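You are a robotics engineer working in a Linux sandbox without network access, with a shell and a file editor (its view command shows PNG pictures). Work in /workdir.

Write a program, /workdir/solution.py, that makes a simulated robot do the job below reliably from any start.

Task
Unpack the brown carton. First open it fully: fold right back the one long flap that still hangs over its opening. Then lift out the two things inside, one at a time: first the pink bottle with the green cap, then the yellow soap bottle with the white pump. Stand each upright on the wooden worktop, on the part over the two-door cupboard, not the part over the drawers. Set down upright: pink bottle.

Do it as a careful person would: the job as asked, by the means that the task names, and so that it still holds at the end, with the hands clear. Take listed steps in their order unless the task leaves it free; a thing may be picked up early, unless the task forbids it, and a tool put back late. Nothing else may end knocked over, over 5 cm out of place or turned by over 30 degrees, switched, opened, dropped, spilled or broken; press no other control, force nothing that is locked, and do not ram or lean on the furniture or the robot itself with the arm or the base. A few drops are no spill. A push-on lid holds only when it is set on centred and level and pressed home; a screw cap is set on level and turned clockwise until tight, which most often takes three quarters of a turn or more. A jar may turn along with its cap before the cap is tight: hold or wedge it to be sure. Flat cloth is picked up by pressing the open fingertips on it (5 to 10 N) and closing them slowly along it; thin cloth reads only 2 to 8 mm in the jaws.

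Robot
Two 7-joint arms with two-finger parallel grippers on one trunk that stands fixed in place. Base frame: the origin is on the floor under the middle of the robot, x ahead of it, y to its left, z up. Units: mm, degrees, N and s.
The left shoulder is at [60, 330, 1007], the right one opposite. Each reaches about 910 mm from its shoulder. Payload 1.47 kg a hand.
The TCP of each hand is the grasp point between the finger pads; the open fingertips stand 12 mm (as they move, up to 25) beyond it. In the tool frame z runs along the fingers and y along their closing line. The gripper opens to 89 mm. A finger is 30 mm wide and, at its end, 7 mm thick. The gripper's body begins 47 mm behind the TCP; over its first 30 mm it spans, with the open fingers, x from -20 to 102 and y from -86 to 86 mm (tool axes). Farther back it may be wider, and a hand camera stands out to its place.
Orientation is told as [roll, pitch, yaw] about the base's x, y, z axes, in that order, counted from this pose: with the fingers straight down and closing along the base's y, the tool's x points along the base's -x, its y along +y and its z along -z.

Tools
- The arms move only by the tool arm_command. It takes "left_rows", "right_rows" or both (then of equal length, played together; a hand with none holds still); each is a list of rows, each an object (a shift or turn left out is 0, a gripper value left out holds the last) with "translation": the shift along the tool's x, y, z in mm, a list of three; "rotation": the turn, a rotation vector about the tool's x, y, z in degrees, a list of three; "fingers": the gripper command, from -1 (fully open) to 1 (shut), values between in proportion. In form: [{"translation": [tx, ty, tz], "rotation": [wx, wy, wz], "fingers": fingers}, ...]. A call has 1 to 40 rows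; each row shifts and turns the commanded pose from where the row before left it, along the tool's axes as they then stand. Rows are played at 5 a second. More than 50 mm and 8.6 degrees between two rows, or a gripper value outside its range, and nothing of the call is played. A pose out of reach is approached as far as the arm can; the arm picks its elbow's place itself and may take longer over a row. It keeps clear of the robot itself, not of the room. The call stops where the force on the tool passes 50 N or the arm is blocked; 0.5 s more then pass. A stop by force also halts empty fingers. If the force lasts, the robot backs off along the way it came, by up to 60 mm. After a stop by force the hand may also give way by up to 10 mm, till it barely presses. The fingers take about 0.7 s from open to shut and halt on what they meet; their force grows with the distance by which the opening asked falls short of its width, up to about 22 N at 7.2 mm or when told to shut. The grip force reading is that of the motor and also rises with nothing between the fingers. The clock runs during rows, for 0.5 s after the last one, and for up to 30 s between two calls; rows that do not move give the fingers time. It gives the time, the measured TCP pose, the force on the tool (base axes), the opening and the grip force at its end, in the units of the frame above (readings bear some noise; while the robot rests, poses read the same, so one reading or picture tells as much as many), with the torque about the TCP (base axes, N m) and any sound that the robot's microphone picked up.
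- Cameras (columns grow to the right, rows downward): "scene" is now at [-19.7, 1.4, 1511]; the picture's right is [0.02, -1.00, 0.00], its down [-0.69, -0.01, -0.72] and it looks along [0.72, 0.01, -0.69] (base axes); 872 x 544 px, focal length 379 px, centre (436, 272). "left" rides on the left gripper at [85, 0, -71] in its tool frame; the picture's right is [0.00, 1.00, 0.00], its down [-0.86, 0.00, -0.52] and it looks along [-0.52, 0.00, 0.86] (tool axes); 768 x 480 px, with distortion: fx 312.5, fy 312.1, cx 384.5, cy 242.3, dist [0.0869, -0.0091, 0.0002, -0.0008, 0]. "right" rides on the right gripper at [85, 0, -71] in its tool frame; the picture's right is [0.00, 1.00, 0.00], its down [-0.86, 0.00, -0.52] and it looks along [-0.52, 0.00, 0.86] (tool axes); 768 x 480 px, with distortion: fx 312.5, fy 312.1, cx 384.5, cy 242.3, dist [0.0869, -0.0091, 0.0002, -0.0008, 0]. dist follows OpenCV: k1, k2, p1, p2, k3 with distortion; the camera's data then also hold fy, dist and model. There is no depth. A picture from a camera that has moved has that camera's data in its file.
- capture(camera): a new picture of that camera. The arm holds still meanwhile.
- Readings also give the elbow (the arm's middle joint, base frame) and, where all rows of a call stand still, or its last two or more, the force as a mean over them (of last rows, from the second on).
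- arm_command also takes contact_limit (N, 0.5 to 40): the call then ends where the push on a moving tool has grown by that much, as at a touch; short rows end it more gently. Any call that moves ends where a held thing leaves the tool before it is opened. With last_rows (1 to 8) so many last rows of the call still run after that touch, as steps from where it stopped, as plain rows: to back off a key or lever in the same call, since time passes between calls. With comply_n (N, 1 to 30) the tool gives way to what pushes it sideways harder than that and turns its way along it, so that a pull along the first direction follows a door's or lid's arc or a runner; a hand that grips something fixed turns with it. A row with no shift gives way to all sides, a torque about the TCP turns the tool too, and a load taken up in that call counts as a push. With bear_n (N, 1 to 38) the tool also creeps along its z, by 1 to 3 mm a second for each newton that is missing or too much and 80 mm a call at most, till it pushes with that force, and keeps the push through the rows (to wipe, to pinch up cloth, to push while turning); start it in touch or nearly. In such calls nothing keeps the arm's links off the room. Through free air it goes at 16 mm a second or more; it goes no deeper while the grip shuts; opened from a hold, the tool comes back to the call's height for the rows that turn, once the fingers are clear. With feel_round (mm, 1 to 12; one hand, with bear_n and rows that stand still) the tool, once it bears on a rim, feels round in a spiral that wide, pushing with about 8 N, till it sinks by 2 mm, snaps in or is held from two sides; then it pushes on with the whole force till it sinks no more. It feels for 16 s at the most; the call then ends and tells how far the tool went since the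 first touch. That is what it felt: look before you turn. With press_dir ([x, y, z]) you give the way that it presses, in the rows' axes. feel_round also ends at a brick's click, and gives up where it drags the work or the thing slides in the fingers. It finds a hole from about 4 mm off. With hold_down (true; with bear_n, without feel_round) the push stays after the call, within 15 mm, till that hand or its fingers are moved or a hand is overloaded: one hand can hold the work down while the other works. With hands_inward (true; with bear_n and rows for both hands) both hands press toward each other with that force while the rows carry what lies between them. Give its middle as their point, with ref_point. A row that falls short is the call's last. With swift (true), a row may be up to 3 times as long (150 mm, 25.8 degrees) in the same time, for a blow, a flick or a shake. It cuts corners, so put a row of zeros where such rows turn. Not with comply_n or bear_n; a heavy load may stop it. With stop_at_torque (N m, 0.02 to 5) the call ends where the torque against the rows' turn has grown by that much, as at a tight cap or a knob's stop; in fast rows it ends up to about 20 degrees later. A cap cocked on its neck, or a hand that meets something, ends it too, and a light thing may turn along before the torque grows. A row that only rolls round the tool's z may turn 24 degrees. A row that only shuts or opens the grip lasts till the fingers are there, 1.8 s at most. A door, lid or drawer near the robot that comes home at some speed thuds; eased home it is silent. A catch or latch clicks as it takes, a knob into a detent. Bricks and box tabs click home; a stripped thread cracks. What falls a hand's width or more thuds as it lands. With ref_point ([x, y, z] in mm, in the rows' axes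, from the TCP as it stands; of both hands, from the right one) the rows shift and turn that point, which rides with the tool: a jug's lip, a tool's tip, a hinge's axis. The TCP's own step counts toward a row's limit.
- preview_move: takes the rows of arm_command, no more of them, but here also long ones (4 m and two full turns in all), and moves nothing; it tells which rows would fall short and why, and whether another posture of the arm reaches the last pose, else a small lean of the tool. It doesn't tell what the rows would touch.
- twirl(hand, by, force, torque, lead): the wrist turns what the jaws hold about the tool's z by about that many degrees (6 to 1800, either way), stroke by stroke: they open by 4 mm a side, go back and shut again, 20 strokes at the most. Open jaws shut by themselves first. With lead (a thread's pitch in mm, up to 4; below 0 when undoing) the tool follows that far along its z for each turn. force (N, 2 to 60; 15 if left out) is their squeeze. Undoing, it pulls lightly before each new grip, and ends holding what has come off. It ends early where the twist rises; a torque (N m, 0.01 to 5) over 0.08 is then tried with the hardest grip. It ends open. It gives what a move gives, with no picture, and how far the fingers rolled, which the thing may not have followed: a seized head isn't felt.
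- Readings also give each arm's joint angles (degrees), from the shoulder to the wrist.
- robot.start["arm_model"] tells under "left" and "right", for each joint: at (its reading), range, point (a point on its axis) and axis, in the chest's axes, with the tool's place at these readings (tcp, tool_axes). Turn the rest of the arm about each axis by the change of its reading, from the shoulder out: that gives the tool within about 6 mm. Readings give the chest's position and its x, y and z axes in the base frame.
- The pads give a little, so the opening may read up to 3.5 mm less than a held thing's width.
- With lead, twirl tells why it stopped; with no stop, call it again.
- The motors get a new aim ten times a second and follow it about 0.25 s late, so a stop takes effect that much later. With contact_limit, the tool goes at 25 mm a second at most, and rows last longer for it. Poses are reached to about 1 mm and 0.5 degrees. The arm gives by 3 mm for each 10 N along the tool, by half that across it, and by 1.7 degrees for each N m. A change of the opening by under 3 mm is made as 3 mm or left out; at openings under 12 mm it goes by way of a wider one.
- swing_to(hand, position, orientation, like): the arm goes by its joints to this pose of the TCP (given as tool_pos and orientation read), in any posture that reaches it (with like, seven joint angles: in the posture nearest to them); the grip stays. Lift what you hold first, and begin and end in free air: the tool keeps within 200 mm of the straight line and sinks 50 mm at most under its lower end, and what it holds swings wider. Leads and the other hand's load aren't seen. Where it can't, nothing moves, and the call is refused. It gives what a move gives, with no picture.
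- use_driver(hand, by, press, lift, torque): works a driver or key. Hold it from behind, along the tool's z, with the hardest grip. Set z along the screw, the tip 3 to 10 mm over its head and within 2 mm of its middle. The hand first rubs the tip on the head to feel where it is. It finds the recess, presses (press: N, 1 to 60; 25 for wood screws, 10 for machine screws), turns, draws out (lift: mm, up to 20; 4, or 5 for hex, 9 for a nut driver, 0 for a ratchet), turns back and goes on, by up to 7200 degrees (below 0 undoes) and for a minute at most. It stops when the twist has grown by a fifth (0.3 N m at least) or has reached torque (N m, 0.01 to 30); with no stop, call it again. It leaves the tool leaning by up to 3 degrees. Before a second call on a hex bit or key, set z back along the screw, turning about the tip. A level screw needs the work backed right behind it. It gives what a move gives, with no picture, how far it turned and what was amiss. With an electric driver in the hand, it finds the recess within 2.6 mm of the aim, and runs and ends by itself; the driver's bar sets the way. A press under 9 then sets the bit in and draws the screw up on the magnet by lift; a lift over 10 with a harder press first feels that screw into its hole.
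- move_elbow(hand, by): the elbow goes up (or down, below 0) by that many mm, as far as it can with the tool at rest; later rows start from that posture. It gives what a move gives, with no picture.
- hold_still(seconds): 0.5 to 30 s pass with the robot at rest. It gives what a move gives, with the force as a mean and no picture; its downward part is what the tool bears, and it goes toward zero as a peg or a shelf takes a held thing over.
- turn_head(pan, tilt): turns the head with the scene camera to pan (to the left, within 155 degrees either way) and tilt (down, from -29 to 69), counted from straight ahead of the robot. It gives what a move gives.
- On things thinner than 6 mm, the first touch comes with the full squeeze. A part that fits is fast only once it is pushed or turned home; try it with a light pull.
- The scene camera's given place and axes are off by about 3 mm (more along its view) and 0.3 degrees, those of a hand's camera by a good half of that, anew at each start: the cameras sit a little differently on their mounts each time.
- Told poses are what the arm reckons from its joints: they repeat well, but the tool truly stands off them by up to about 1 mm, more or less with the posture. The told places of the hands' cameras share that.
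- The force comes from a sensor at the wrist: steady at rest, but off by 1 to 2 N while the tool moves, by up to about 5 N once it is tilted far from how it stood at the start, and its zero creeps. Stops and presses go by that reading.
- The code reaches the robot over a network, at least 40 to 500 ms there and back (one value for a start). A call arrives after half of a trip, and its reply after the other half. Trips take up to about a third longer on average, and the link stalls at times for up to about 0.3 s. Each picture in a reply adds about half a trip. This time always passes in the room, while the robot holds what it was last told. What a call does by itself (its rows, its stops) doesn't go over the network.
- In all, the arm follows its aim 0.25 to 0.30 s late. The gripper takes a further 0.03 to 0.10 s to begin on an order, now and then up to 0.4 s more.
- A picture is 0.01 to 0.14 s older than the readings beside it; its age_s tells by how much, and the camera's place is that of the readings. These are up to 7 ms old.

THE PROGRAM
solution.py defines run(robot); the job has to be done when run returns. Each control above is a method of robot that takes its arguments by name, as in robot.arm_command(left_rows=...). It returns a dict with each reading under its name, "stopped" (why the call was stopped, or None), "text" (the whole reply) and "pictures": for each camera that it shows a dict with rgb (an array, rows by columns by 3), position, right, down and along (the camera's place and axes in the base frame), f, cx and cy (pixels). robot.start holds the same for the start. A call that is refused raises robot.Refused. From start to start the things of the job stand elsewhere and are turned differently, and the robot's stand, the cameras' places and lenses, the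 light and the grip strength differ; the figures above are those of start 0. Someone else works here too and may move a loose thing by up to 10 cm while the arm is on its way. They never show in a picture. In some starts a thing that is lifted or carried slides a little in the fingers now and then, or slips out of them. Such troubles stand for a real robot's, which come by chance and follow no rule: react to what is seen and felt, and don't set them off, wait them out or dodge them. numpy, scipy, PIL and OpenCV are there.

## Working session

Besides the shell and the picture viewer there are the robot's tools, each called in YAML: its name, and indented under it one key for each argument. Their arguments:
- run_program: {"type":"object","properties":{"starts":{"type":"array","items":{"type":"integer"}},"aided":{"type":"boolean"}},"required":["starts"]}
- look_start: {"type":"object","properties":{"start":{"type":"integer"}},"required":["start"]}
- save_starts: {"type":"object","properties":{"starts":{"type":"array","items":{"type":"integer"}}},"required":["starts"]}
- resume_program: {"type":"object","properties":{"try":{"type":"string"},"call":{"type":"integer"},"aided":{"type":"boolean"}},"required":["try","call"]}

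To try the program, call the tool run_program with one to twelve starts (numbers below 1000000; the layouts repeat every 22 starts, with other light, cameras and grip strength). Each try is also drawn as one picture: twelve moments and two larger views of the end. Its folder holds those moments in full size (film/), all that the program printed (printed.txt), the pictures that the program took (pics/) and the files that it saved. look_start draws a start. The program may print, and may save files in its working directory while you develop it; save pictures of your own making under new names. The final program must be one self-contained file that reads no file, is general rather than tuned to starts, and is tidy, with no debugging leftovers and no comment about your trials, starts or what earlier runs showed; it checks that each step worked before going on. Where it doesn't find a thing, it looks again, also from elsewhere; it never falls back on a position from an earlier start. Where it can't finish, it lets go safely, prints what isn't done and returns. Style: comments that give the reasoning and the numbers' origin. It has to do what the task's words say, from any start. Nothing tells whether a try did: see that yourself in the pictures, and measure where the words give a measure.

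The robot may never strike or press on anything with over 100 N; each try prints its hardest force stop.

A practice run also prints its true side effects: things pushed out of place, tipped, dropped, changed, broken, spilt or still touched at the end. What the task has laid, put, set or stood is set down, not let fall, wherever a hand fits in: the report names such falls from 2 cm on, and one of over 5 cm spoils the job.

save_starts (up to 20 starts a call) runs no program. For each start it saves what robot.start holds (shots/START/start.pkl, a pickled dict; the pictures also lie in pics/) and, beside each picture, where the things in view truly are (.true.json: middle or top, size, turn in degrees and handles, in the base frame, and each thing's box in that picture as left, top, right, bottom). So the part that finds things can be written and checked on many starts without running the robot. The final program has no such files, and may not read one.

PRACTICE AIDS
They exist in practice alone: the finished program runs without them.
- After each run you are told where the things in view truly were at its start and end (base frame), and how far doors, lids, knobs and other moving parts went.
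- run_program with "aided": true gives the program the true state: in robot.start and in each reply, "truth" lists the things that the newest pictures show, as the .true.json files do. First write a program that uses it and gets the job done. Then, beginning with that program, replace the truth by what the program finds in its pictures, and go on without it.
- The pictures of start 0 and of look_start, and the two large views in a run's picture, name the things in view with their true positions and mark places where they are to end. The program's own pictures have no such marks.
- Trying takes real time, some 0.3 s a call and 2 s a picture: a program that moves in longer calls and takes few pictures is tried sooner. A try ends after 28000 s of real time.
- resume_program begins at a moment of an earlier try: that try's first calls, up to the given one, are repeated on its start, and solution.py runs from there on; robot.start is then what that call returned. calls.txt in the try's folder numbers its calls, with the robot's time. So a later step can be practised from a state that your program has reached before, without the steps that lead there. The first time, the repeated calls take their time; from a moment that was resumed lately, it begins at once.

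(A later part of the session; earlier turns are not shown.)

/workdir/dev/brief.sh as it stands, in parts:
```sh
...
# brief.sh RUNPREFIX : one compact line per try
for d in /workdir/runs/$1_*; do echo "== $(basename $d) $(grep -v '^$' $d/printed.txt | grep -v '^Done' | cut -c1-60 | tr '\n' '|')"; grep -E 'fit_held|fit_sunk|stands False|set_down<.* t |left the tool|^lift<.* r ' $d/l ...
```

```bash
cd /workdir && for n in 158 170 152; do echo == $n; awk '/find_fallen/{f=1} f' runs/035_start$n/log.txt | grep -E 'find_fallen|handling|feel_down l|feel_down<|shut|stopped|SHORT' | grep -v 'set_opening<feel' | sed -E 's/<stand_up//; s/<handle//; s/<move_bottle//; s/: the force.*//; s/ q \[[^]]*\]//; s/ [0-9.]+s$//; s/set_opening<//; s/ l [0-9]+ t [0-9.]+//; s/ +find_fallen/ff/' | uniq | cut -c1-130; done; python - <<'P'
from PIL import Image
import glob,numpy as np
rows=[]
for n in (158,170,152):
    fs=sorted(glob.glob(f'/workdir/runs/035_start{n}/pics/*_scene.png'))
    fs=[f for f in fs if int(f.split('/')[-1][:3])>48]
    ims=[np.array(Image.open(f).convert('RGB').crop((180,140,460,360))) for f in fs][:5]
    ims+=[0*ims[0]]*(5-len(ims));rows.append(np.hstack(ims));print(n,[f[-13:-10] for f in fs])
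Image.fromarray(np.vstack(rows)).save('/tmp/v.png')
P
```

```text
== 158
ff roll 0 [753.  233.4 871.7  18.    0. ]
     handling [786.5 244.3 917.2] z [0.33, 0.11, -0.94] goal [545.8 373.1 871.7  48.    0. ]
shut [785.4, 244.3, 917.3] [0.1, 20.0, -162.1] F [-0.1, 0.3, 1.8] op 45.1 
feel_down [569.6, 397.8, 918.3] [0.2, 21.1, -132.1] F [-0.2, 0.1, -1.0] op 43.8 stopped in row 17 (left hand)
ff roll 90 [586.  337.7 871.7 405.1   0. ]
     handling [717.4 475.4 907. ] z [0.21, -0.23, -0.95] goal [578.  331.  871.7 405.1  90. ]
shut [717.1, 475.3, 906.0] [-18.0, 0.8, 44.5] F [-0.1, 0.4, 0.6] op 40.9 
feel_down [565.9, 324.2, 1059.6] [-2.0, -89.1, 29.0] F [0.9, 0.2, -0.6] op 40.9 stopped in row 17 (left hand)
== 170
ff roll 0 [719.  288.1 870.5  24.    0. ]
     handling [787.6 318.7 916. ] z [0.31, 0.14, -0.94] goal [565.8 321.5 870.5  84.    0. ]
take [785.5, 318.6, 920.8] [0.2, 19.9, -156.1] F [-0.2, 0.5, -0.6] op 66.1 stopped in row 5 (left hand)
shut [785.2, 318.0, 921.7] [0.2, 20.0, -156.1] F [-0.3, 0.4, -0.4] op 0.0 
ff roll 90 [700.9 207.4 870.5  20.    0. ]
ff roll 90 [701.8 205.2 870.5  19.2   0. ]
     handling [762.2 232.6 939.5] z [0.86, -0.12, -0.5] goal [679.2 260.8 870.5  19.2   0. ]
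slide_bottle [762.2, 232.6, 938.4] [0.1, 60.1, 172.2] F [0.2, 0.2, 0.5] op 0.0 stopped in row 13 (left hand)
ff roll 90 [679.6 271.  870.5   7.3   0. ]
     handling [717.1 275.7 900.5] z [0.02, 0.0, -1.0] goal [543.9 367.2 870.5  67.3   0. ]
shut [716.7, 275.1, 900.2] [-0.1, 0.9, -172.8] F [-0.7, -0.2, 1.5] op 75.9 
feel_down [559.0, 401.8, 901.7] [-0.2, 1.8, -112.5] F [-0.7, -0.1, -1.8] op 75.6 stopped in row 15 (left hand)
ff roll 90 [549.1 365.7 870.5  68.1   0. ]
     handling [620.2 542.2 906.5] z [-0.01, -0.02, -1.0] goal [574.  379.  870.5  23.1  90. ]
shut [620.3, 541.2, 906.2] [0.0, 1.1, 67.9] F [-0.2, -0.3, -0.5] op 40.9 
feel_down [561.9, 372.9, 1060.4] [9.8, -89.3, 13.1] F [-0.3, 0.3, -0.8] op 40.9 stopped in row 16 (left hand)
== 152
ff roll 90 [746.6 170.  870.9  10.4   0. ]
     handling [824.2 183.9 943.2] z [0.49, -0.09, -0.87] goal [678.5 228.9 870.9  10.4   0. ]
slide_bottle [824.2, 183.0, 943.2] [-0.3, 29.9, 169.1] F [-0.1, 0.7, -1.1] op 0.0 stopped in row 13 (left hand)
ff roll 90 [683.  242.6 870.9 357.    0. ]
     handling [756.2 238.8 899.5] z [0.57, -0.03, -0.82] goal [557.6 359.7 870.9 417.    0. ]
shut [754.9, 238.7, 898.5] [-0.1, 35.0, 176.8] F [0.2, 0.6, -2.8] op 75.2 
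feel_down [598.1, 421.0, 898.6] [0.1, 35.2, -122.6] F [0.2, 1.0, -5.2] op 75.2 stopped in row 19 (left hand)
ff roll 90 [559.2 361.1 870.9 417.1   0. ]
     handling [662.5 520.9 906.9] z [-0.01, -0.01, -1.0] goal [580.  365.  870.9 417.1  90. ]
shut [663.1, 521.1, 906.5] [-0.1, 1.0, 57.2] F [0.6, 0.4, 0.1] op 40.7 
move_bottle [613.7, 431.9, 1061.0] [0.3, -58.8, 56.7] F [1.6, -0.4, -8.4] op 40.7 stopped in row 17 (left hand)
ff roll 90 [558.  361.2 870.9 416.8   0. ]
     handling [662.  520.5 906.9] z [-0.01, -0.01, -1.0] goal [580.  365.  870.9 416.8  90. ]
shut [661.9, 520.8, 906.9] [-0.2, 0.9, 57.1] F [0.7, 0.8, 0.0] op 40.7 
move_bottle [592.0, 391.0, 1083.2] [1.6, -74.6, 54.9] F [2.2, -0.8, -10.4] op 40.7 stopped in row 21 (left hand)
ff roll 90 [557.5 361.3 870.9  56.6   0. ]
     handling [662.2 520.2 906.9] z [-0.01, -0.01, -1.0] goal [580.  365.  870.9  56.6  90. ]
shut [662.9, 519.7, 906.5] [-0.2, 1.3, 56.4] F [0.6, 0.6, -0.6] op 40.7 
move_bottle [590.8, 392.7, 1083.2] [0.1, -74.2, 56.3] F [2.3, -1.7, -9.9] op 40.7 stopped in row 21 (left hand)
move_bottle [658.6, 513.7, 948.0] [-0.2, -11.3, 56.8] F [0.6, 1.0, -4.0] op 40.7 stopped in row 18 (left hand)
ff roll 90 [528.7 328.3 870.9  55.8   0. ]
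     handling [635.5 485.2 906.9] z [0.01, 0.01, -1.0] goal [580.  345.  870.9  55.8  90. ]
shut [635.2, 485.0, 906.2] [-0.1, 0.9, -124.3] F [1.1, 0.7, 0.0] op 40.7 
move_bottle [585.5, 373.6, 1080.9] [1.1, 73.9, -123.1] F [2.1, -1.8, -8.9] op 40.7 stopped in row 21 (left hand)
move_bottle [635.4, 485.9, 907.3] [0.1, 0.7, -124.3] F [0.4, 0.2, -2.0] op 40.7 stopped in row 19 (left hand)
ff roll 90 [528.5 328.8 870.9  55.7   0. ]
     handling [635.5 485.5 906.9] z [0.01, 0.01, -1.0] goal [580.  345.  870.9  55.7  90. ]
shut [635.7, 485.8, 906.6] [-0.1, 1.1, -124.5] F [0.7, 0.5, 0.0] op 40.7 
move_bottle [583.7, 368.0, 1082.8] [2.2, 76.4, -122.4] F [2.0, -1.2, -9.7] op 40.7 stopped in row 21 (left hand)
ff roll 90 [527.2 328.5 870.9  55.7   0. ]
     handling [634.1 485.3 906.9] z [0.01, 0.01, -1.0] goal [580.  345.  870.9  55.7  90. ]
shut [634.2, 485.3, 906.8] [0.2, 0.9, -124.4] F [0.8, 0.3, -0.1] op 40.7 
move_bottle [583.1, 366.2, 1082.9] [-0.4, 76.8, -124.7] F [2.1, -1.9, -9.7] op 40.7 stopped in row 21 (left hand)
move_bottle [633.9, 486.5, 915.5] [0.0, 3.0, -124.0] F [0.5, 0.8, -3.0] op 40.7 stopped in row 20 (left hand)
ff roll 90 [521.1 323.7 870.9  55.2   0. ]
     handling [629.3 479.6 906.9] z [0.01, 0.01, -1.0] goal [580.  345.  870.9  55.2  90. ]
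shut [629.4, 479.7, 906.2] [0.0, 1.1, -124.6] F [1.1, 0.3, -0.1] op 40.7 
move_bottle [585.3, 378.1, 1076.5] [0.6, 71.9, -124.6] F [2.2, -1.6, -9.6] op 40.7 stopped in row 20 (left hand)
ff roll 90 [520.7 323.1 870.9  55.5   0. ]
     handling [628.3 479.3 906.9] z [0.01, 0.01, -1.0] goal [580.  345.  870.9  55.5  90. ]
shut [628.7, 479.5, 907.5] [0.1, 1.1, -124.4] F [-0.3, 0.5, -0.3] op 40.7 
move_bottle [584.5, 372.8, 1080.2] [-1.3, 73.4, -126.0] F [2.5, -1.8, -9.2] op 40.7 stopped in row 21 (left hand)
158 ['053', '073', '093', '094', '095']
170 ['054', '068', '083', '102', '121', '122', '123']
152 ['052', '066', '085', '104', '123', '141', '157', '172', '187', '202', '217']
```

View /tmp/v.png

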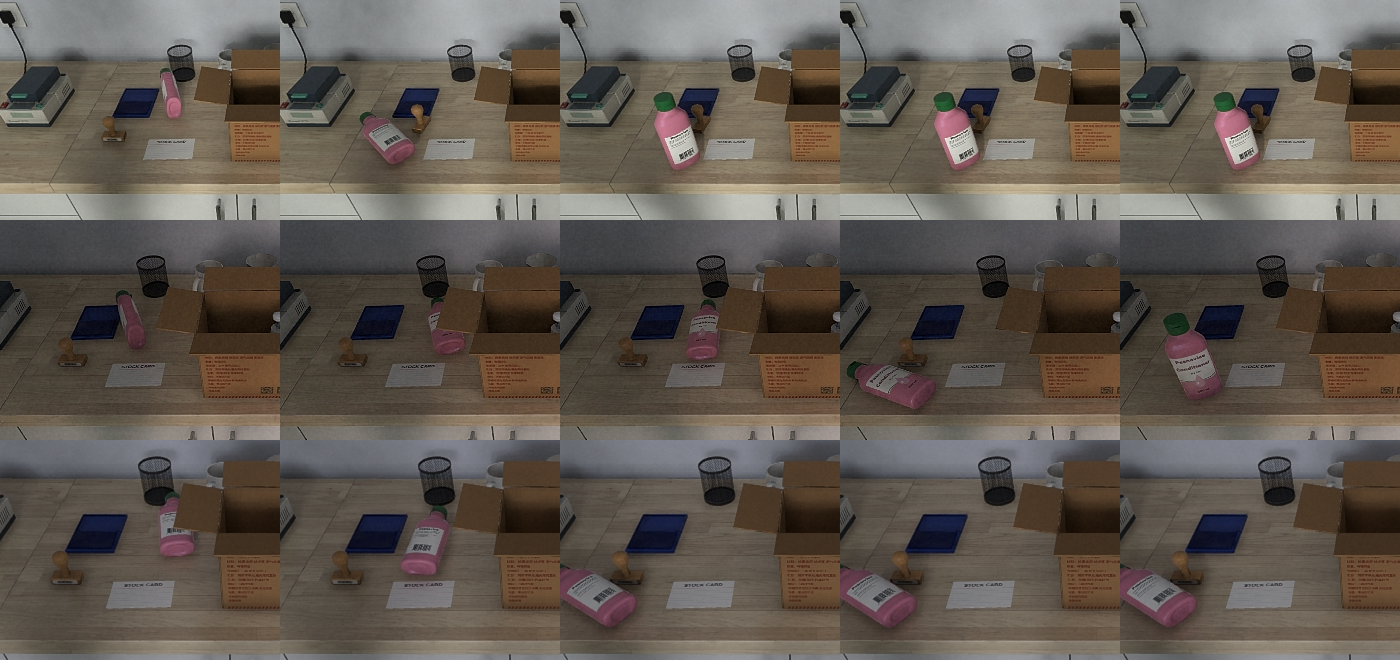

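```bash
cd /workdir; ls; ls src dev; wc -l src/*; cat dev/build.sh
```

```text
dev
pics
runs
shots
solution.py
src
start0
viz
dev:
aided1.py
aided2.py
aided3.py
awaytest.py
brief.sh
build.sh
cam.py
clear.py
dropdata.py
dropdata2.py
droptest.py
exp1.py
exp2.py
exp3.py
kin.py
lib0.py
logwrap.py
mont.py
off.py
pr.sh
replay1.py
replay2.py
sh.py
solution_009.py
solution_017.py
src_017
src_026
src_027
src_028
src_029
summ.py
t0.py
toppletest.py

src:
a_head.py
b_view.py
c_find.py
d_arm.py
e_job.py
  279 src/a_head.py
  162 src/b_view.py
  316 src/c_find.py
  436 src/d_arm.py
  495 src/e_job.py
 1688 total
#!/bin/bash
cd /workdir; python - "$@" <<'P'
import glob,sys
parts=[open(f).read().strip('\n') for f in sorted(glob.glob('src/[a-e]_*.py'))]
s='\n\n\n'.join(parts)+'\n'
for f in sys.argv[1:]: s+=open(f'dev/{f}.py').read()
open('solution.py','w').write(s);compile(s,'solution.py','exec');print(len(s.split('\n')),'lines')
P
```

```bash
cd /workdir; cat src/a_head.py src/b_view.py
```

```text
"""Open the carton, lift out its two bottles and stand them on the worktop over the cupboard.

The head camera gives the overview (carton, worktop, free places), the hand cameras the last
millimetres. Things are found by fitting the outline of a simple solid model to a colour mask.
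Lengths are in mm and angles in degrees, in the base frame unless a comment says otherwise.
"""
from contextlib import suppress
from dataclasses import dataclass, replace
from functools import lru_cache
from itertools import islice, product

import cv2
import numpy as np
from scipy.ndimage import binary_dilation, binary_erosion, binary_opening, label
from scipy.optimize import minimize
from scipy.spatial.transform import Rotation

UP = np.array([0.0, 0.0, 1.0])
SIDE = {"left": 1.0, "right": -1.0}
USUAL_WORKTOP = 870.0      # only where the search begins: the carton's foot gives the height


class GiveUp(Exception):
    """A step can't be finished safely."""


class Fell(GiveUp):
    """A bottle has slipped out of the fingers on its way to the worktop."""


# ---------------------------------------------------------------------------------------------
# Geometry
# ---------------------------------------------------------------------------------------------

def unit(v):
    return v / max(np.linalg.norm(v), 1e-9)


def wrap(angle):
    return (angle + 180.0) % 360.0 - 180.0


def bearing(v):
    return np.degrees(np.arctan2(v[1], v[0]))


def turn(axis, angle):
    return Rotation.from_rotvec(np.asarray(axis, float) * np.radians(angle)).as_matrix()


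def tool_axes(heading, tilt):
    """Fingers tilted from straight down toward a heading, closing level, the camera on top."""
    return turn(UP, heading) @ turn([0, -1, 0], tilt) @ np.diag([1.0, -1.0, -1.0])


def box(xs, ys, zs):
    return np.array([[x, y, z] for x in xs for y in ys for z in zs], float)


def ring(half_x, half_y, z):
    a = np.linspace(0, 2 * np.pi, 24, endpoint=False)
    return np.column_stack([half_x * np.cos(a), half_y * np.sin(a), np.full(a.size, float(z))])


def drum(*sections):
    """A convex solid through level ellipses, each (half x, half y, height)."""
    return np.vstack([ring(*section) for section in sections])


def box_distance(points, middle, half, axes=np.eye(3)):
    d = np.abs((points - middle) @ axes) - half
    return np.linalg.norm(np.maximum(d, 0), axis=1) + np.minimum(d.max(axis=1), 0)


# ---------------------------------------------------------------------------------------------
# Models of the hand, the carton and the bottles: lists of convex solids, given by their corners
# ---------------------------------------------------------------------------------------------

def finger_solids(opening):
    """Both fingers with their links, in the tool frame, as measured from the side.

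    The links swing outward and the tips draw back as the jaws open.
    """
    stations = [0, 32, 48, 89]
    tip = np.interp(opening, stations, [24, 25, 24, 12])
    knuckle = np.interp(opening, stations, [50, 64.5, 71, 86])
    knuckle_z = np.interp(opening, stations, [-38, -42, -47, -66])
    h = opening / 2
    pad = [(h, tip), (h + 7, tip), (h + 12.5, tip - 10), (h + 12.5, tip - 40), (h, tip - 40)]
    link = [(h, tip - 40), (h + 12.5, tip - 40), (knuckle, knuckle_z), (48, knuckle_z - 25),
            (h / 2 + 3, -47)]
    return [np.array([[x, side * y, z] for y, z in profile for x in (-half, half)])
            for side in (-1, 1) for profile, half in ((pad, 15), (link, 11))]


def hand_points(opening):
    """Points 4 mm apart on the edges and diagonals of the whole hand, for clearance checks."""
    body = np.vstack([box((-22, 22), (-46, 46), [-47]), box((-38, 38), (-48, 48), [-180])])
    camera = box((72, 105), (-20, 20), (-100, -64))
    housing = box((-62, -30), (-20, 20), (-120, -82))
    points = []
    for solid in finger_solids(opening) + [body, camera, housing]:
        for i, a in enumerate(solid):
            for b in solid[:i]:
                points.append(np.linspace(a, b, int(np.linalg.norm(a - b) / 4) + 2))
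    return np.unique(np.round(np.vstack(points) / 2) * 2, axis=0)


@dataclass
class Carton:
    """The carton's pose. Its own x runs across it toward the hanging flap, its y along it."""
    x: float
    y: float
    z: float                # of its foot, so also of the worktop
    yaw: float
    flap: float             # the hanging flap: 0 is shut, OPEN is folded right back

    HALF_X, HALF_Y, RIM = 76.5, 114.0, 182.0     # outer size 153 x 228 x 182
    FLAP, OPEN = 76.0, 170.0                     # a flap is half the carton's width long
    FLOOR = 5.0                                  # the bottom flaps, on which the bottles stand
    TOP = 198.0                                  # the tips of the open flaps

    @property
    def foot(self):
        return np.array([self.x, self.y, self.z])

    @property
    def axes(self):
        return turn(UP, self.yaw)

    def to_base(self, points):
        return np.asarray(points, float) @ self.axes.T + self.foot

    def to_own(self, points):
        return (points - self.foot) @ self.axes

    def flaps(self):
        """Each flap as (middle of its hinge, its direction, the hinge's direction, half width)."""
        found = []
        for out, reach, half, z, angle in (
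                ((1, 0, 0), self.HALF_X, self.HALF_Y, self.RIM + 2, self.flap),
                ((-1, 0, 0), self.HALF_X, self.HALF_Y, self.RIM + 2, self.OPEN),
                ((0, 1, 0), self.HALF_Y, self.HALF_X - 2, self.RIM - 2, self.OPEN),
                ((0, -1, 0), self.HALF_Y, self.HALF_X - 2, self.RIM - 2, self.OPEN)):
            out, a = np.array(out, float), np.radians(angle)
            found.append((out * reach + z * UP, np.sin(a) * UP - np.cos(a) * out,
                          np.array([-out[1], out[0], 0.0]), half))
        return found

    def solids(self):
        parts = [box((-self.HALF_X, self.HALF_X), (-self.HALF_Y, self.HALF_Y), (0, self.RIM))]
        for hinge, along, across, half in self.flaps():
            parts.append([hinge + r * along + s * across
                          for r in (0, self.FLAP) for s in (-half, half)])
        return [self.to_base(part) for part in parts]

    def distance(self, points):
        """Distance of points from the walls and flaps, all of 3 mm board."""
        own = self.to_own(points)
        folded = np.column_stack([np.abs(own[:, :2]), own[:, 2]])
        mid = self.RIM / 2
        found = [box_distance(folded, [self.HALF_X - 1.5, 0, mid], [1.5, self.HALF_Y, mid + 1]),
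                 box_distance(folded, [0, self.HALF_Y - 1.5, mid], [self.HALF_X, 1.5, mid])]
        for hinge, along, across, half in self.flaps():
            axes = np.column_stack([along, across, np.cross(along, across)])
            found.append(box_distance(own, hinge + along * self.FLAP / 2,
                                      [self.FLAP / 2, half, 1.5], axes))
        return np.min(found, axis=0)

    def contains(self, point):
        x, y, _ = self.to_own(point)
        return abs(x) < self.HALF_X and abs(y) < self.HALF_Y


@dataclass
class Kind:
    """A bottle in its own frame: origin under its middle, x along the wide side of its body."""
    name: str
    height: float
    top_colour: str
    top: list               # solids of the cap or pump
    body_colour: str
    body: list
    half_length: float      # of its foot
    half_width: float


def _nozzle():
    """The pump's spout: 8 mm thick, 45 long, drooping at its end, 215 degrees from the x axis."""
    ball = drum((2.5, 2.5, -3), (3.8, 3.8, 0), (2.5, 2.5, 3))
    root, bend, end = NOZZLE
    return [np.vstack([ball + root, ball + bend]), np.vstack([ball + bend, ball + end])]


NOZZLE = np.array([[0, 0, 163], [34, 0, 163], [41.5, 0, 157]]) @ turn(UP, 215).T

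PINK = Kind(
    name="pink bottle", height=205.0, half_length=38.0, half_width=22.0,
    top_colour="green",
    top=[drum((20, 20, 176), (20, 20, 205)), box((-6, 6), (-24.5, -19), (194, 199))],
    body_colour="pink",
    body=[drum((36, 20, 0), (38, 22, 6), (38, 22, 130), (30, 21, 155), (19, 19, 176))])

SOAP = Kind(
    name="soap bottle", height=168.0, half_length=46.0, half_width=31.0,
    top_colour="white",
    top=[drum((15, 15, 119), (15, 15, 136)), drum((5, 5, 136), (5, 5, 158)),
         drum((12, 12, 158), (12, 12, 166), (10, 10, 168))] + _nozzle(),
    body_colour="yellow",
    body=[drum((42, 27, 2), (44, 29, 10), (43, 28, 60), (36, 25, 92))])


BALANCE = 0.38              # a bottle's centre of mass lies at about that share of its height


@dataclass
class Bottle:
    """Where a bottle is: the middle of its foot and its axes."""
    kind: Kind
    foot: np.ndarray
    axes: np.ndarray

    def to_base(self, points):
        return np.asarray(points, float) @ self.axes.T + self.foot

    @property
    def top(self):
        return [self.to_base(solid) for solid in self.kind.top]

    @property
    def body(self):
        return [self.to_base(solid) for solid in self.kind.body]

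    @property
    def yaw(self):
        return bearing(self.axes[:, 0])

    @property
    def tilt(self):
        return np.degrees(np.arccos(np.clip(self.axes[2, 2], -1, 1)))


def slid(bottle, slide, swing, height, closing):
    """A bottle, pinched at that height, after it has slid down and swung about the closing line.

    Between two flat pads it can do little else.
    """
    pinch, swung = bottle.to_base(height * UP), turn(closing, swing)
    return Bottle(bottle.kind, pinch + swung @ (bottle.to_base(-slide * UP) - pinch),
                  swung @ bottle.axes)


@dataclass
class Lie:
    """A way in which a fallen bottle comes to rest, and how it's then pinched from above."""
    kind: Kind
    roll: float             # about its own axis: at 0 it rests on its narrow edge
    slope: float            # of that axis: 90 if it has landed on its foot
    height: float = 0.0     # of the pinched point, along the axis
    width: float = 0.0      # of the part that is pinched
    leans: tuple = ()       # of the fingers: over its top (below 0) or over its body
    cants: tuple = ()       # of the fingers, to its sides

    def bottle(self, state):
        """A state is x and y of the foot, z of the lowest point, the axis' heading and slope."""
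        x, y, z, heading, slope = state
        axes = turn(UP, heading) @ turn([0, 1, 0], 90 - slope) @ turn(UP, self.roll)
        return Bottle(self.kind, np.array([x, y, z - (self.kind.body[0] @ axes[2]).min()]), axes)


# The leans end where the hand would meet the worktop, the bottle's shoulder or the spout. On its
# edge the pink bottle has its tab to one side, so it's taken under the cap. The soap bottle
# tapers, so it lies with its pump a little down.
LIES = [Lie(PINK, 90, 0, 190, 40, (-60, -45, -30, -15, -1, 1, 15, 30), (0, 18, -18)),
        Lie(PINK, 0, 0, 150, 43, (-60, -45, -30, -15, -1, 1, 15), (0,)),
        Lie(SOAP, -90, -5, 131, 30, (-20, -1, 1, 20), (0, 18, -18)),
        Lie(SOAP, 90, -5, 131, 30, (-20, -1, 1, 20), (0, 18, -18)),
        Lie(PINK, 0, 90),
        Lie(SOAP, 0, 90)]
# ---------------------------------------------------------------------------------------------
# Pictures
# ---------------------------------------------------------------------------------------------

# Log colour ratios don't change with brightness, and a colour cast only shifts them. With the
# cast taken out, "warm" (red over blue) is about 0 on white, 0.27 on the wood and 0.65 on the
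# board; "green" (green over the mean of the two others) is near 0 on all three.
WOOD_WARM, WOOD_GREEN = 0.27, 0.04


def ramp(value, low, high):
    """A soft threshold: 0 at low, 1 at high; either may be the greater."""
    return np.clip((value - low) / (high - low), 0, 1)


class View:
    """One picture, without lens distortion, with its camera and its colour measures."""

    def __init__(self, picture, cast=None):
        rgb = np.asarray(picture["rgb"])
        self.origin = np.array(picture["position"], float)
        self.axes = np.column_stack([picture[k] for k in ("right", "down", "along")]).astype(float)
        self.focal = np.array([picture["f"], picture.get("fy", picture["f"])], float)
        self.centre = np.array([picture["cx"], picture["cy"]], float)
        self.valid = np.ones(rgb.shape[:2], np.float32)
        if picture.get("dist") is not None:
            k = np.array([[self.focal[0], 0, self.centre[0]], [0, self.focal[1], self.centre[1]],
                          [0, 0, 1]])
            dist = np.array(picture["dist"], float)
            rgb = cv2.undistort(rgb, k, dist)
            self.valid = cv2.erode(cv2.undistort(self.valid, k, dist), np.ones((5, 5)))
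        # The blur and the 3 grey levels added keep grain in dark parts from counting as colour.
        log = np.log(cv2.GaussianBlur(rgb.astype(np.float32), (0, 0), 0.8) + 3)
        self.light = log.mean(axis=2)
        self.warm = log[..., 0] - log[..., 2]
        self.green = log[..., 1] - (log[..., 0] + log[..., 2]) / 2
        self.cast = self._cast() if cast is None else cast
        self.warm -= self.cast[0]
        self.green -= self.cast[1]

    def _cast(self):
        """The camera's colour cast, from the commonest colour at worktop height: the wood."""
        points = grid(np.arange(520, 1000, 5.0), np.arange(-400, 700, 5.0), USUAL_WORKTOP)
        seen = self.sample(self.valid, points) > 0.99
        warm, green = self.sample(self.warm, points)[seen], self.sample(self.green, points)[seen]
        levels = np.arange(0.0, 0.5, 0.01)
        level = levels[np.argmax([np.sum(np.abs(warm - x) < 0.05) for x in levels])]
        wood = np.abs(warm - level) < 0.08
        if wood.sum() < 200:
            return 0.0, 0.0
        return float(np.median(warm[wood])) - WOOD_WARM, float(np.median(green[wood])) - WOOD_GREEN

    def project(self, points):
        p = (np.asarray(points, float) - self.origin) @ self.axes
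        pixels = p[..., :2] / np.maximum(p[..., 2:], 5.0) * self.focal + self.centre
        return np.clip(pixels, -5000, 5000)

    def on_level(self, pixel, z):
        """The point at height z that is seen at this pixel."""
        ray = self.axes @ np.append((np.asarray(pixel) - self.centre) / self.focal, 1.0)
        return self.origin + ray * (z - self.origin[2]) / min(ray[2], -1e-3)

    def sample(self, layer, points):
        """A layer of the picture at a two-dimensional array of points; 0 outside the picture."""
        pixels = self.project(points).astype(np.float32)
        return cv2.remap(layer, pixels[..., 0], pixels[..., 1], cv2.INTER_LINEAR)

    def draw(self, solids, window=None, behind=()):
        """How far the solids show in each pixel (0 to 255), standing behind some others."""
        left, top, right, bottom = window or (0, 0, *self.valid.shape[::-1])
        canvas = np.zeros((bottom - top, right - left), np.uint8)
        for group, value in ((solids, 255), (behind, 0)):
            for solid in group:
                corners = np.round((self.project(solid) - (left, top)) * 16).astype(np.int32)
                cv2.fillConvexPoly(canvas, cv2.convexHull(corners), value, cv2.LINE_AA, 4)
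        return canvas

    def window(self, solids, margin):
        pixels = self.project(np.vstack(solids))
        size = np.array(self.valid.shape[::-1])
        low = np.clip(pixels.min(axis=0) - margin, 0, size - 2).astype(int)
        high = np.clip(pixels.max(axis=0) + margin, low + 2, size).astype(int)
        return (*low.tolist(), *high.tolist())

    def hide(self, solids, margin=3):
        """Pixels on these solids tell nothing about what lies behind them."""
        hidden = cv2.dilate(self.draw(solids), np.ones((2 * margin + 1,) * 2, np.uint8))
        self.valid = self.valid * (hidden == 0)

    def mask(self, colour):
        """How surely each pixel has that colour, from 0 to 1."""
        warm, green = self.warm, self.green
        if colour == "board":
            return ramp(warm, 0.40, 0.54) * ramp(green, 0.32, 0.22)
        if colour == "wood":
            return (ramp(np.abs(warm - WOOD_WARM - 0.03), 0.19, 0.13)
                    * ramp(np.abs(green - WOOD_GREEN), 0.12, 0.07))
        if colour == "green":
            return ramp(green - 0.5 * np.maximum(warm, 0), 0.18, 0.38)
        if colour == "pink":
            return ramp(green, -0.07, -0.17) * ramp(warm, 0.65, 0.5) * ramp(warm, -0.15, 0.0)
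        if colour == "yellow":
            return ramp(warm, 0.7, 1.0) * ramp(green, 0.22, 0.36)
        # White: colourless and, unlike the black fingers, not far darker than the board.
        board = self.light[(self.mask("board") > 0.5) & (self.valid > 0)]
        level = np.percentile(board, 80) if board.size else np.median(self.light)
        return (ramp(warm, 0.30, 0.10) * ramp(np.abs(green), 0.2, 0.12)
                * ramp(self.light, level - 0.8, level - 0.3))

    def blobs(self, mask, least=30):
        """(area, middle pixel) of the patches in a mask, the largest first."""
        binary = (mask * self.valid > 0.5).astype(np.uint8)
        binary = cv2.morphologyEx(binary, cv2.MORPH_OPEN, np.ones((3, 3), np.uint8))
        _, _, stats, middles = cv2.connectedComponentsWithStats(binary)
        found = [(s[cv2.CC_STAT_AREA], m) for s, m in zip(stats[1:], middles[1:])]
        return sorted((f for f in found if f[0] >= least), key=lambda f: -f[0])


def grid(xs, ys, z):
    """Points of a level grid, rows by x and columns by y."""
    x, y = np.meshgrid(xs, ys, indexing="ij")
    return np.dstack([x, y, np.full(x.shape, float(z))])


class Match:
    """Scores solids against a colour mask inside a window of one picture."""

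    def __init__(self, view, mask, solids, margin):
        self.view, self.window = view, view.window(solids, margin)
        left, top, right, bottom = self.window
        self.valid = view.valid[top:bottom, left:right]
        # Outlines are drawn most of a pixel too wide, which would push every fit farther away.
        cross = cv2.getStructuringElement(cv2.MORPH_CROSS, (3, 3))
        self.mask = cv2.dilate(mask[top:bottom, left:right], cross) * self.valid
        self.votes = ((2 * self.mask - self.valid) / 255).astype(np.float32).ravel()
        self.area = max(float((view.draw(solids, self.window) / 255 * self.valid).sum()), 50.0)

    def score(self, solids, behind=()):
        """Covered pixels of the colour less those of other colours, as a share of the area."""
        cover = self.view.draw(solids, self.window, behind).ravel().astype(np.float32)
        return float(cover @ self.votes) / self.area

    def quality(self, solids, behind=()):
        """Overlap over union of model and mask, counted up to 8 pixels round the model."""
        cover = self.view.draw(solids, self.window, behind)
        near = cv2.dilate(cover, np.ones((17, 17), np.uint8)) > 0
        cover = cover / 255 * self.valid
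        union = np.maximum(cover, self.mask * near).sum()
        return float(np.minimum(cover, self.mask).sum() / max(union, 50.0))


def climb(score, start, steps, rounds=2):
    """Maximise a score. Restarts with smaller steps keep the simplex from stalling on pixels."""
    best, steps = np.array(start, float), np.array(steps, float)
    simplex = np.vstack([np.zeros(best.size), np.eye(best.size)])
    for _ in range(rounds):
        result = minimize(lambda u: -score(best + u * steps), simplex[0], method="Nelder-Mead",
                          options=dict(initial_simplex=simplex, xatol=0.03, fatol=1.0, maxfev=300))
        best, steps = best + result.x * steps, -steps / 3
    return best
```

```bash
cd /workdir; cat src/c_find.py
```

```text
# ---------------------------------------------------------------------------------------------
# Finding the carton and the bottles
# ---------------------------------------------------------------------------------------------

# Overlap over union below which a fit isn't believed. A true carton, cap or pump gives over 0.9.
# A body gives about 0.8, as labels and highlights lack its colour.
GOOD_CARTON, GOOD_TOP, GOOD_BODY = 0.8, 0.72, 0.66
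# The same for a fallen bottle's score over its whole area, which is about 0.6 with the label up.
GOOD_FALLEN = 0.38


def carton_quality(view, carton):
    """How well the carton's outline fits, from 0 to 1. Its dark opening isn't counted."""
    opening = carton.to_base(box((-carton.HALF_X, carton.HALF_X), (-carton.HALF_Y, carton.HALF_Y),
                                 [carton.RIM]))
    mask = np.maximum(view.mask("board"), view.draw([opening]) / np.float32(255))
    return Match(view, mask, carton.solids(), 10).quality(carton.solids())


def fit_carton(views, guess, steps):
    """Refine a carton. steps maps the fields that may change to the size of their likely error."""
    matches = [Match(view, view.mask("board"), guess.solids(), 70) for view in views]

    def changed(values):
        return replace(guess, **dict(zip(steps, values)))

    def score(values):
        solids = changed(values).solids()
        return sum(match.score(solids) for match in matches)

    return changed(climb(score, [getattr(guess, k) for k in steps], list(steps.values()), 3))


def fit_flap(views, carton):
    """Measure the flap's angle. From one side two angles look alike, so it takes two pictures."""
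    matches = [Match(view, view.mask("board"), carton.solids(), 70) for view in views]
    tried = [replace(carton, flap=angle) for angle in range(24, 181, 3)]
    return max(tried, key=lambda c: sum(match.score(c.solids()) for match in matches))


def find_carton(view, like):
    """The carton in one picture, with height and flap like the given one's; None if not seen."""
    best, best_quality = None, GOOD_CARTON
    for _, pixel in view.blobs(view.mask("board"), least=800)[:3]:
        x, y, _ = view.on_level(pixel, like.z + 0.7 * like.RIM)
        if not 300 < x < 1200 or abs(y) > 800:
            continue
        for yaw in (0, -25, 25):
            carton = fit_carton([view], replace(like, x=x, y=y, yaw=yaw), dict(x=30, y=30, yaw=10))
            quality = carton_quality(view, carton)
            if quality > best_quality:
                best, best_quality = carton, quality
            if best_quality > 0.9:
                return best
    return best


def fit_top(views, guess, any_yaw=False):
    """Refine a standing bottle's place and turn on its cap or pump; gives (bottle, quality)."""
    kind = guess.kind
    tops = [Match(view, view.mask(kind.top_colour), guess.top, 40) for view in views]

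    def changed(values):
        x, y, yaw = values
        return Bottle(kind, guess.foot + (x, y, 0), turn(UP, yaw) @ guess.axes)

    def score(values):
        top = changed(values).top
        return sum(match.score(top) for match in tops)

    best = climb(score, [0, 0, 0], [4, 4, 6])
    if any_yaw:
        # A tab or a spout draws the fit only from nearby, so try the whole circle. The tab is
        # tiny, so the oval body has a say too.
        body = Match(views[0], views[0].mask(kind.body_colour), changed(best).body, 40)
        circle = [(best[0], best[1], yaw) for yaw in range(-180, 180, 6)]
        best = max(circle, key=lambda v: score(v) + body.score(changed(v).body, changed(v).top))
        best = climb(score, best, [3, 3, 4])
    bottle = changed(best)
    return bottle, min(match.quality(bottle.top) for match in tops)


def find_bottle(view, kind, carton):
    """The bottle of this kind that stands in the carton; None if it isn't seen."""
    floor = carton.z + carton.FLOOR
    best, best_quality = None, GOOD_TOP
    for _, pixel in view.blobs(view.mask(kind.top_colour)):
        crown = view.on_level(pixel, floor + kind.height - 8)     # a patch's middle lies lower
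        if carton.contains(crown):
            guess = Bottle(kind, np.array([crown[0], crown[1], floor]), carton.axes)
            bottle, quality = fit_top([view], guess, any_yaw=True)
            if quality > best_quality:
                best, best_quality = bottle, quality
    return best


def fit_held(view, as_taken, height, closing):
    """How a held bottle has slid and swung since it was taken; gives (slide, swing, quality)."""
    match = Match(view, view.mask(as_taken.kind.body_colour), as_taken.body, 40)

    def score(values):
        bottle = slid(as_taken, *values, height, closing)
        return match.score(bottle.body, bottle.top)

    start = max(([s, a] for s in (0, 15, 30) for a in range(-24, 25, 4)), key=score)
    slide, swing = climb(score, start, [6, 2])
    bottle = slid(as_taken, slide, swing, height, closing)
    return slide, swing, match.quality(bottle.body, bottle.top)


def fit_sunk(view, expected):
    """How far a top lies under its expected place, by its size in the holding hand's picture."""
    match = Match(view, view.mask(expected.kind.top_colour), expected.top, 40)

    def score(shift):
        return match.score(replace(expected, foot=expected.to_base(shift)).top)

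    return -climb(score, [0, 0, -10], [1.5, 1.5, 8], 3)[2]


def stands(view, expected):
    """Does the bottle's body show upright at about this place?"""
    match = Match(view, view.mask(expected.kind.body_colour), expected.body, 60)

    def shifted(values):
        bottle = replace(expected, foot=expected.foot + (*values, 0))
        return bottle.body, bottle.top

    best = climb(lambda values: match.score(*shifted(values)), [0, 0], [10, 10])
    return np.linalg.norm(best) < 30 and match.quality(*shifted(best)) > 0.5


def fit_fallen(view, lie, pixel, z):
    """Fit a bottle that rests like this about a pixel; gives (score, state)."""
    kind = lie.kind
    middle = 0.4 * kind.height * np.cos(np.radians(lie.slope))

    def state(values):
        x, y, heading = values
        return np.array([*((x, y) - middle * turn(UP, heading)[:2, 0]), z, heading, lie.slope])

    x, y, _ = view.on_level(pixel, z + 0.4 * kind.height - 0.6 * middle)
    guess = lie.bottle(state((x, y, 0)))
    # A patch over 70 pixels wide, such as the pale floor, is no part of a bottle but may hide one.
    white, top_colour = (mask - 0.5 * cv2.morphologyEx(mask, cv2.MORPH_OPEN, np.ones((71, 71)))
                         for mask in (view.mask("white"), view.mask(kind.top_colour)))
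    # White may be the label, or something else: it counts for little either way.
    body_colour = np.maximum(view.mask(kind.body_colour), 0.6 * white)
    body, top = (Match(view, mask, guess.body, 200) for mask in (body_colour, top_colour))

    def score(values):
        """In pixels, so that different lies can be compared."""
        bottle = lie.bottle(state(values))
        return body.area * (body.score(bottle.body, bottle.top) + top.score(bottle.top))

    starts = [max(product((x - 40, x, x + 40), (y - 40, y, y + 40), [heading]), key=score)
              for heading in range(0, 360, 45)]
    best = max((climb(score, start, [15, 15, 15], 3) for start in starts), key=score)
    return score(best), state(best)


def find_fallen(view, kind, z):
    """A bottle loose on the worktop, as (lie, state); None if it doesn't show well."""
    fits = [(*fit_fallen(view, lie, pixel, z), lie) for lie in LIES if lie.kind is kind
            for _, pixel in view.blobs(view.mask(kind.body_colour), least=300)[:2]]
    if not fits:
        return None
    score, state, lie = max(fits, key=lambda fit: fit[0])
    bottle = lie.bottle(state)
    share = score / max(np.count_nonzero(view.draw(bottle.body + bottle.top)), 1)
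    return (lie, state) if share > GOOD_FALLEN else None


# ---------------------------------------------------------------------------------------------
# The worktop
# ---------------------------------------------------------------------------------------------

SLAB, OVERHANG = 42.0, 20.0        # the worktop's thickness, and its lip beyond the doors


def front_edge(view, z):
    """The worktop's front edge as the line x = offset + slope * y; None if it isn't seen.

    What shows best is the slab's lower edge, where the white fronts turn into wood.
    """
    wood, xs = view.mask("wood"), np.arange(300, 800, 2.0)
    found = []
    for slope in np.arange(-0.2, 0.21, 0.01):
        points = grid(xs, np.arange(-450, 650, 10.0), z - SLAB)
        points[..., 0] += slope * points[..., 1]
        share = view.sample(wood, points).mean(axis=1)
        rise = share[6:] - share[:-6]
        found.append((rise.max(), xs[3 + rise.argmax()], slope))
    rise, offset, slope = max(found)
    return (offset, slope) if rise > 0.3 else None


def cupboard_span(view, z, edge):
    """The two ends (y) of the two-door cupboard; None if it isn't seen.

    Its middle lies between two upright handles close together, which drawers don't have. The next
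    gap that runs down the whole front is where it ends, and its other door is as wide.
    """
    ys, depths = np.arange(-800, 900, 3.0), np.arange(80, 600, 6.0)
    y, depth = np.meshgrid(ys, depths)
    light = view.sample(view.light, np.dstack([edge[0] + OVERHANG + edge[1] * y, y, z - depth]))
    lines = cv2.morphologyEx(light, cv2.MORPH_BLACKHAT, np.ones((1, 9), np.uint8))
    lines = cv2.dilate(lines, np.ones((1, 3), np.uint8))
    gaps = np.percentile(lines, 30, axis=0)
    upper, lower = lines[depths < 250], lines[depths > 350]
    handles = np.percentile(upper, 30, axis=0) - np.median(lower, axis=0)
    apart = ys[None, :] - ys[:, None]
    pairs = np.minimum(handles[None, :], handles[:, None]) * ((apart > 50) & (apart < 160))
    first, second = np.unravel_index(pairs.argmax(), pairs.shape)
    middle = (ys[first] + ys[second]) / 2
    gaps = gaps * (np.abs(np.abs(ys - middle) - 425) < 175)       # a door is 250 to 600 wide
    if pairs.max() < 0.1 or gaps.max() < 0.03:
        return None
    half = abs(ys[gaps.argmax()] - middle)
    return middle - half, middle + half


class Worktop:
    """A map of the worktop about the cupboard: where wood is bare, how high things may stand."""

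    CELL = 4.0
    DEPTH, REACH = 520.0, 440.0    # of the map, and of the part of it that the arms reach
    BEYOND = 300.0                 # a hand that works at the cupboard's end sticks out that far

    def __init__(self, z, edge, span):
        self.z = z
        front = edge[0] + edge[1] * np.array(span)
        self.points = grid(np.arange(front.min() - 20, front.max() + self.DEPTH, self.CELL),
                           np.arange(span[0] - self.BEYOND, span[1] + self.BEYOND, self.CELL), z)
        x, y = self.points[..., 0], self.points[..., 1]
        # How far each cell lies from the front edge, and from that or the cupboard's two ends.
        self.depth = x - edge[0] - edge[1] * y
        self.setback = np.min([self.depth, y - span[0], span[1] - y], axis=0)
        self.inside = (self.setback > 0) & (self.depth < self.REACH)
        self.bare = np.zeros(x.shape, bool)
        self.height = np.zeros(x.shape, np.float32)

    def update(self, view, known):
        """Take in a picture from the head, with some known solids; what is hidden is kept."""
        wood = cv2.medianBlur(view.mask("wood"), 5)
        seen = view.sample(view.valid, self.points) > 0.99
        self.bare[seen] = view.sample(wood, self.points)[seen] > 0.5
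        # A thing ends below the first line of sight over it that meets wood or a known solid.
        past = np.maximum(wood, cv2.dilate(view.draw(known), np.ones((9, 9))) / np.float32(255))
        # The edges are known to about 15 mm, and what shows beyond them doesn't stand there.
        standing, height = self.slab(15) & ~self.bare, np.zeros_like(self.height)
        for level in range(10, 320, 10):
            height[standing] = level
            standing = standing & (view.sample(past, self.points + level * UP) < 0.5)
        self.height[seen] = height[seen]

    def update_about(self, bottle, from_head, from_above, carton):
        """Take in both pictures of a fallen bottle, which may have pushed things aside.

        To the head a flat card looks as high as it's long, up to 160 mm. But a thing over 30 mm
        high hides a stretch of wood that shows from above, and what the bottle lies on is flat.
        Neither tells anything about a slender thing, so only patches over 44 mm wide are lowered.
        """
        solids = bottle.body + bottle.top
        wood, seen = (from_above.sample(layer, self.points) > 0.5
                      for layer in (from_above.mask("wood"), from_above.valid))
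        self.height[wood & seen] = 0        # for the cells that the bottle hides from the head
        from_head.hide(solids, margin=5)
        self.update(from_head, carton.solids() + solids)
        height, under = self.height, self.cover(solids)
        broad = binary_dilation(binary_opening(height > 10, np.ones((11, 11))), np.ones((7, 7)))
        patches, _ = label(broad)
        stretch = binary_erosion((wood | ~seen) & (height > 0) & (height <= 60), np.ones((7, 7)))
        low = broad & ~np.isin(patches, patches[stretch | (height >= 160)])
        height[low] = np.minimum(height[low], 30)
        flat = broad & np.isin(patches, patches[under]) | binary_dilation(under, np.ones((7, 7)))
        # The lowest level is that of shadows and of the wood behind the carton.
        height[flat & (height < 160) | (height <= 10)] = 0

    def slab(self, inset):
        """The cells over the cupboard, and those beyond its ends where the wood goes on."""
        wood = self.bare.mean(axis=0, where=(self.depth > 15) & (self.depth < 120)) > 0.7
        goes_on = binary_erosion(wood, iterations=6, border_value=1)
        return (self.setback > inset) | (self.depth > inset) & goes_on

    def block(self, point):
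        """Note that something was felt here."""
        self.inside &= np.linalg.norm(self.points - point, axis=2) > 50

    def cells(self, points):
        index = np.round((points[..., :2] - self.points[0, 0, :2]) / self.CELL).astype(int)
        index = np.clip(index, 0, np.array(self.bare.shape) - 1)
        return index[..., 0], index[..., 1]

    def bears(self, point):
        """Could a bottle's middle lie there? If not, it's seen on the floor beyond an edge."""
        cell = self.cells(point)
        return self.slab(-40)[cell] and np.linalg.norm((self.points[cell] - point)[:2]) < 20

    def cover(self, solids):
        """The cells under these solids."""
        under = np.zeros(self.bare.shape, np.uint8)
        for solid in solids:
            rows, columns = self.cells(solid)
            cv2.fillConvexPoly(under, cv2.convexHull(np.int32(np.column_stack([columns, rows]))), 1)
        return under > 0

    def room(self, carton):
        """Each cell's distance from the nearest thing, edge or overhanging flap."""
        free = np.uint8(self.bare & self.inside & ~self.cover(carton.solids()))
        return cv2.distanceTransform(free, cv2.DIST_L2, cv2.DIST_MASK_PRECISE) * self.CELL

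    def headroom(self, points):
        """How far the lowest of these points stays over the things, each taken 12 mm wider."""
        widened = cv2.dilate(self.height, np.ones((7, 7), np.uint8))
        return float(np.min(points[:, 2] - self.z - widened[self.cells(points)]))
```

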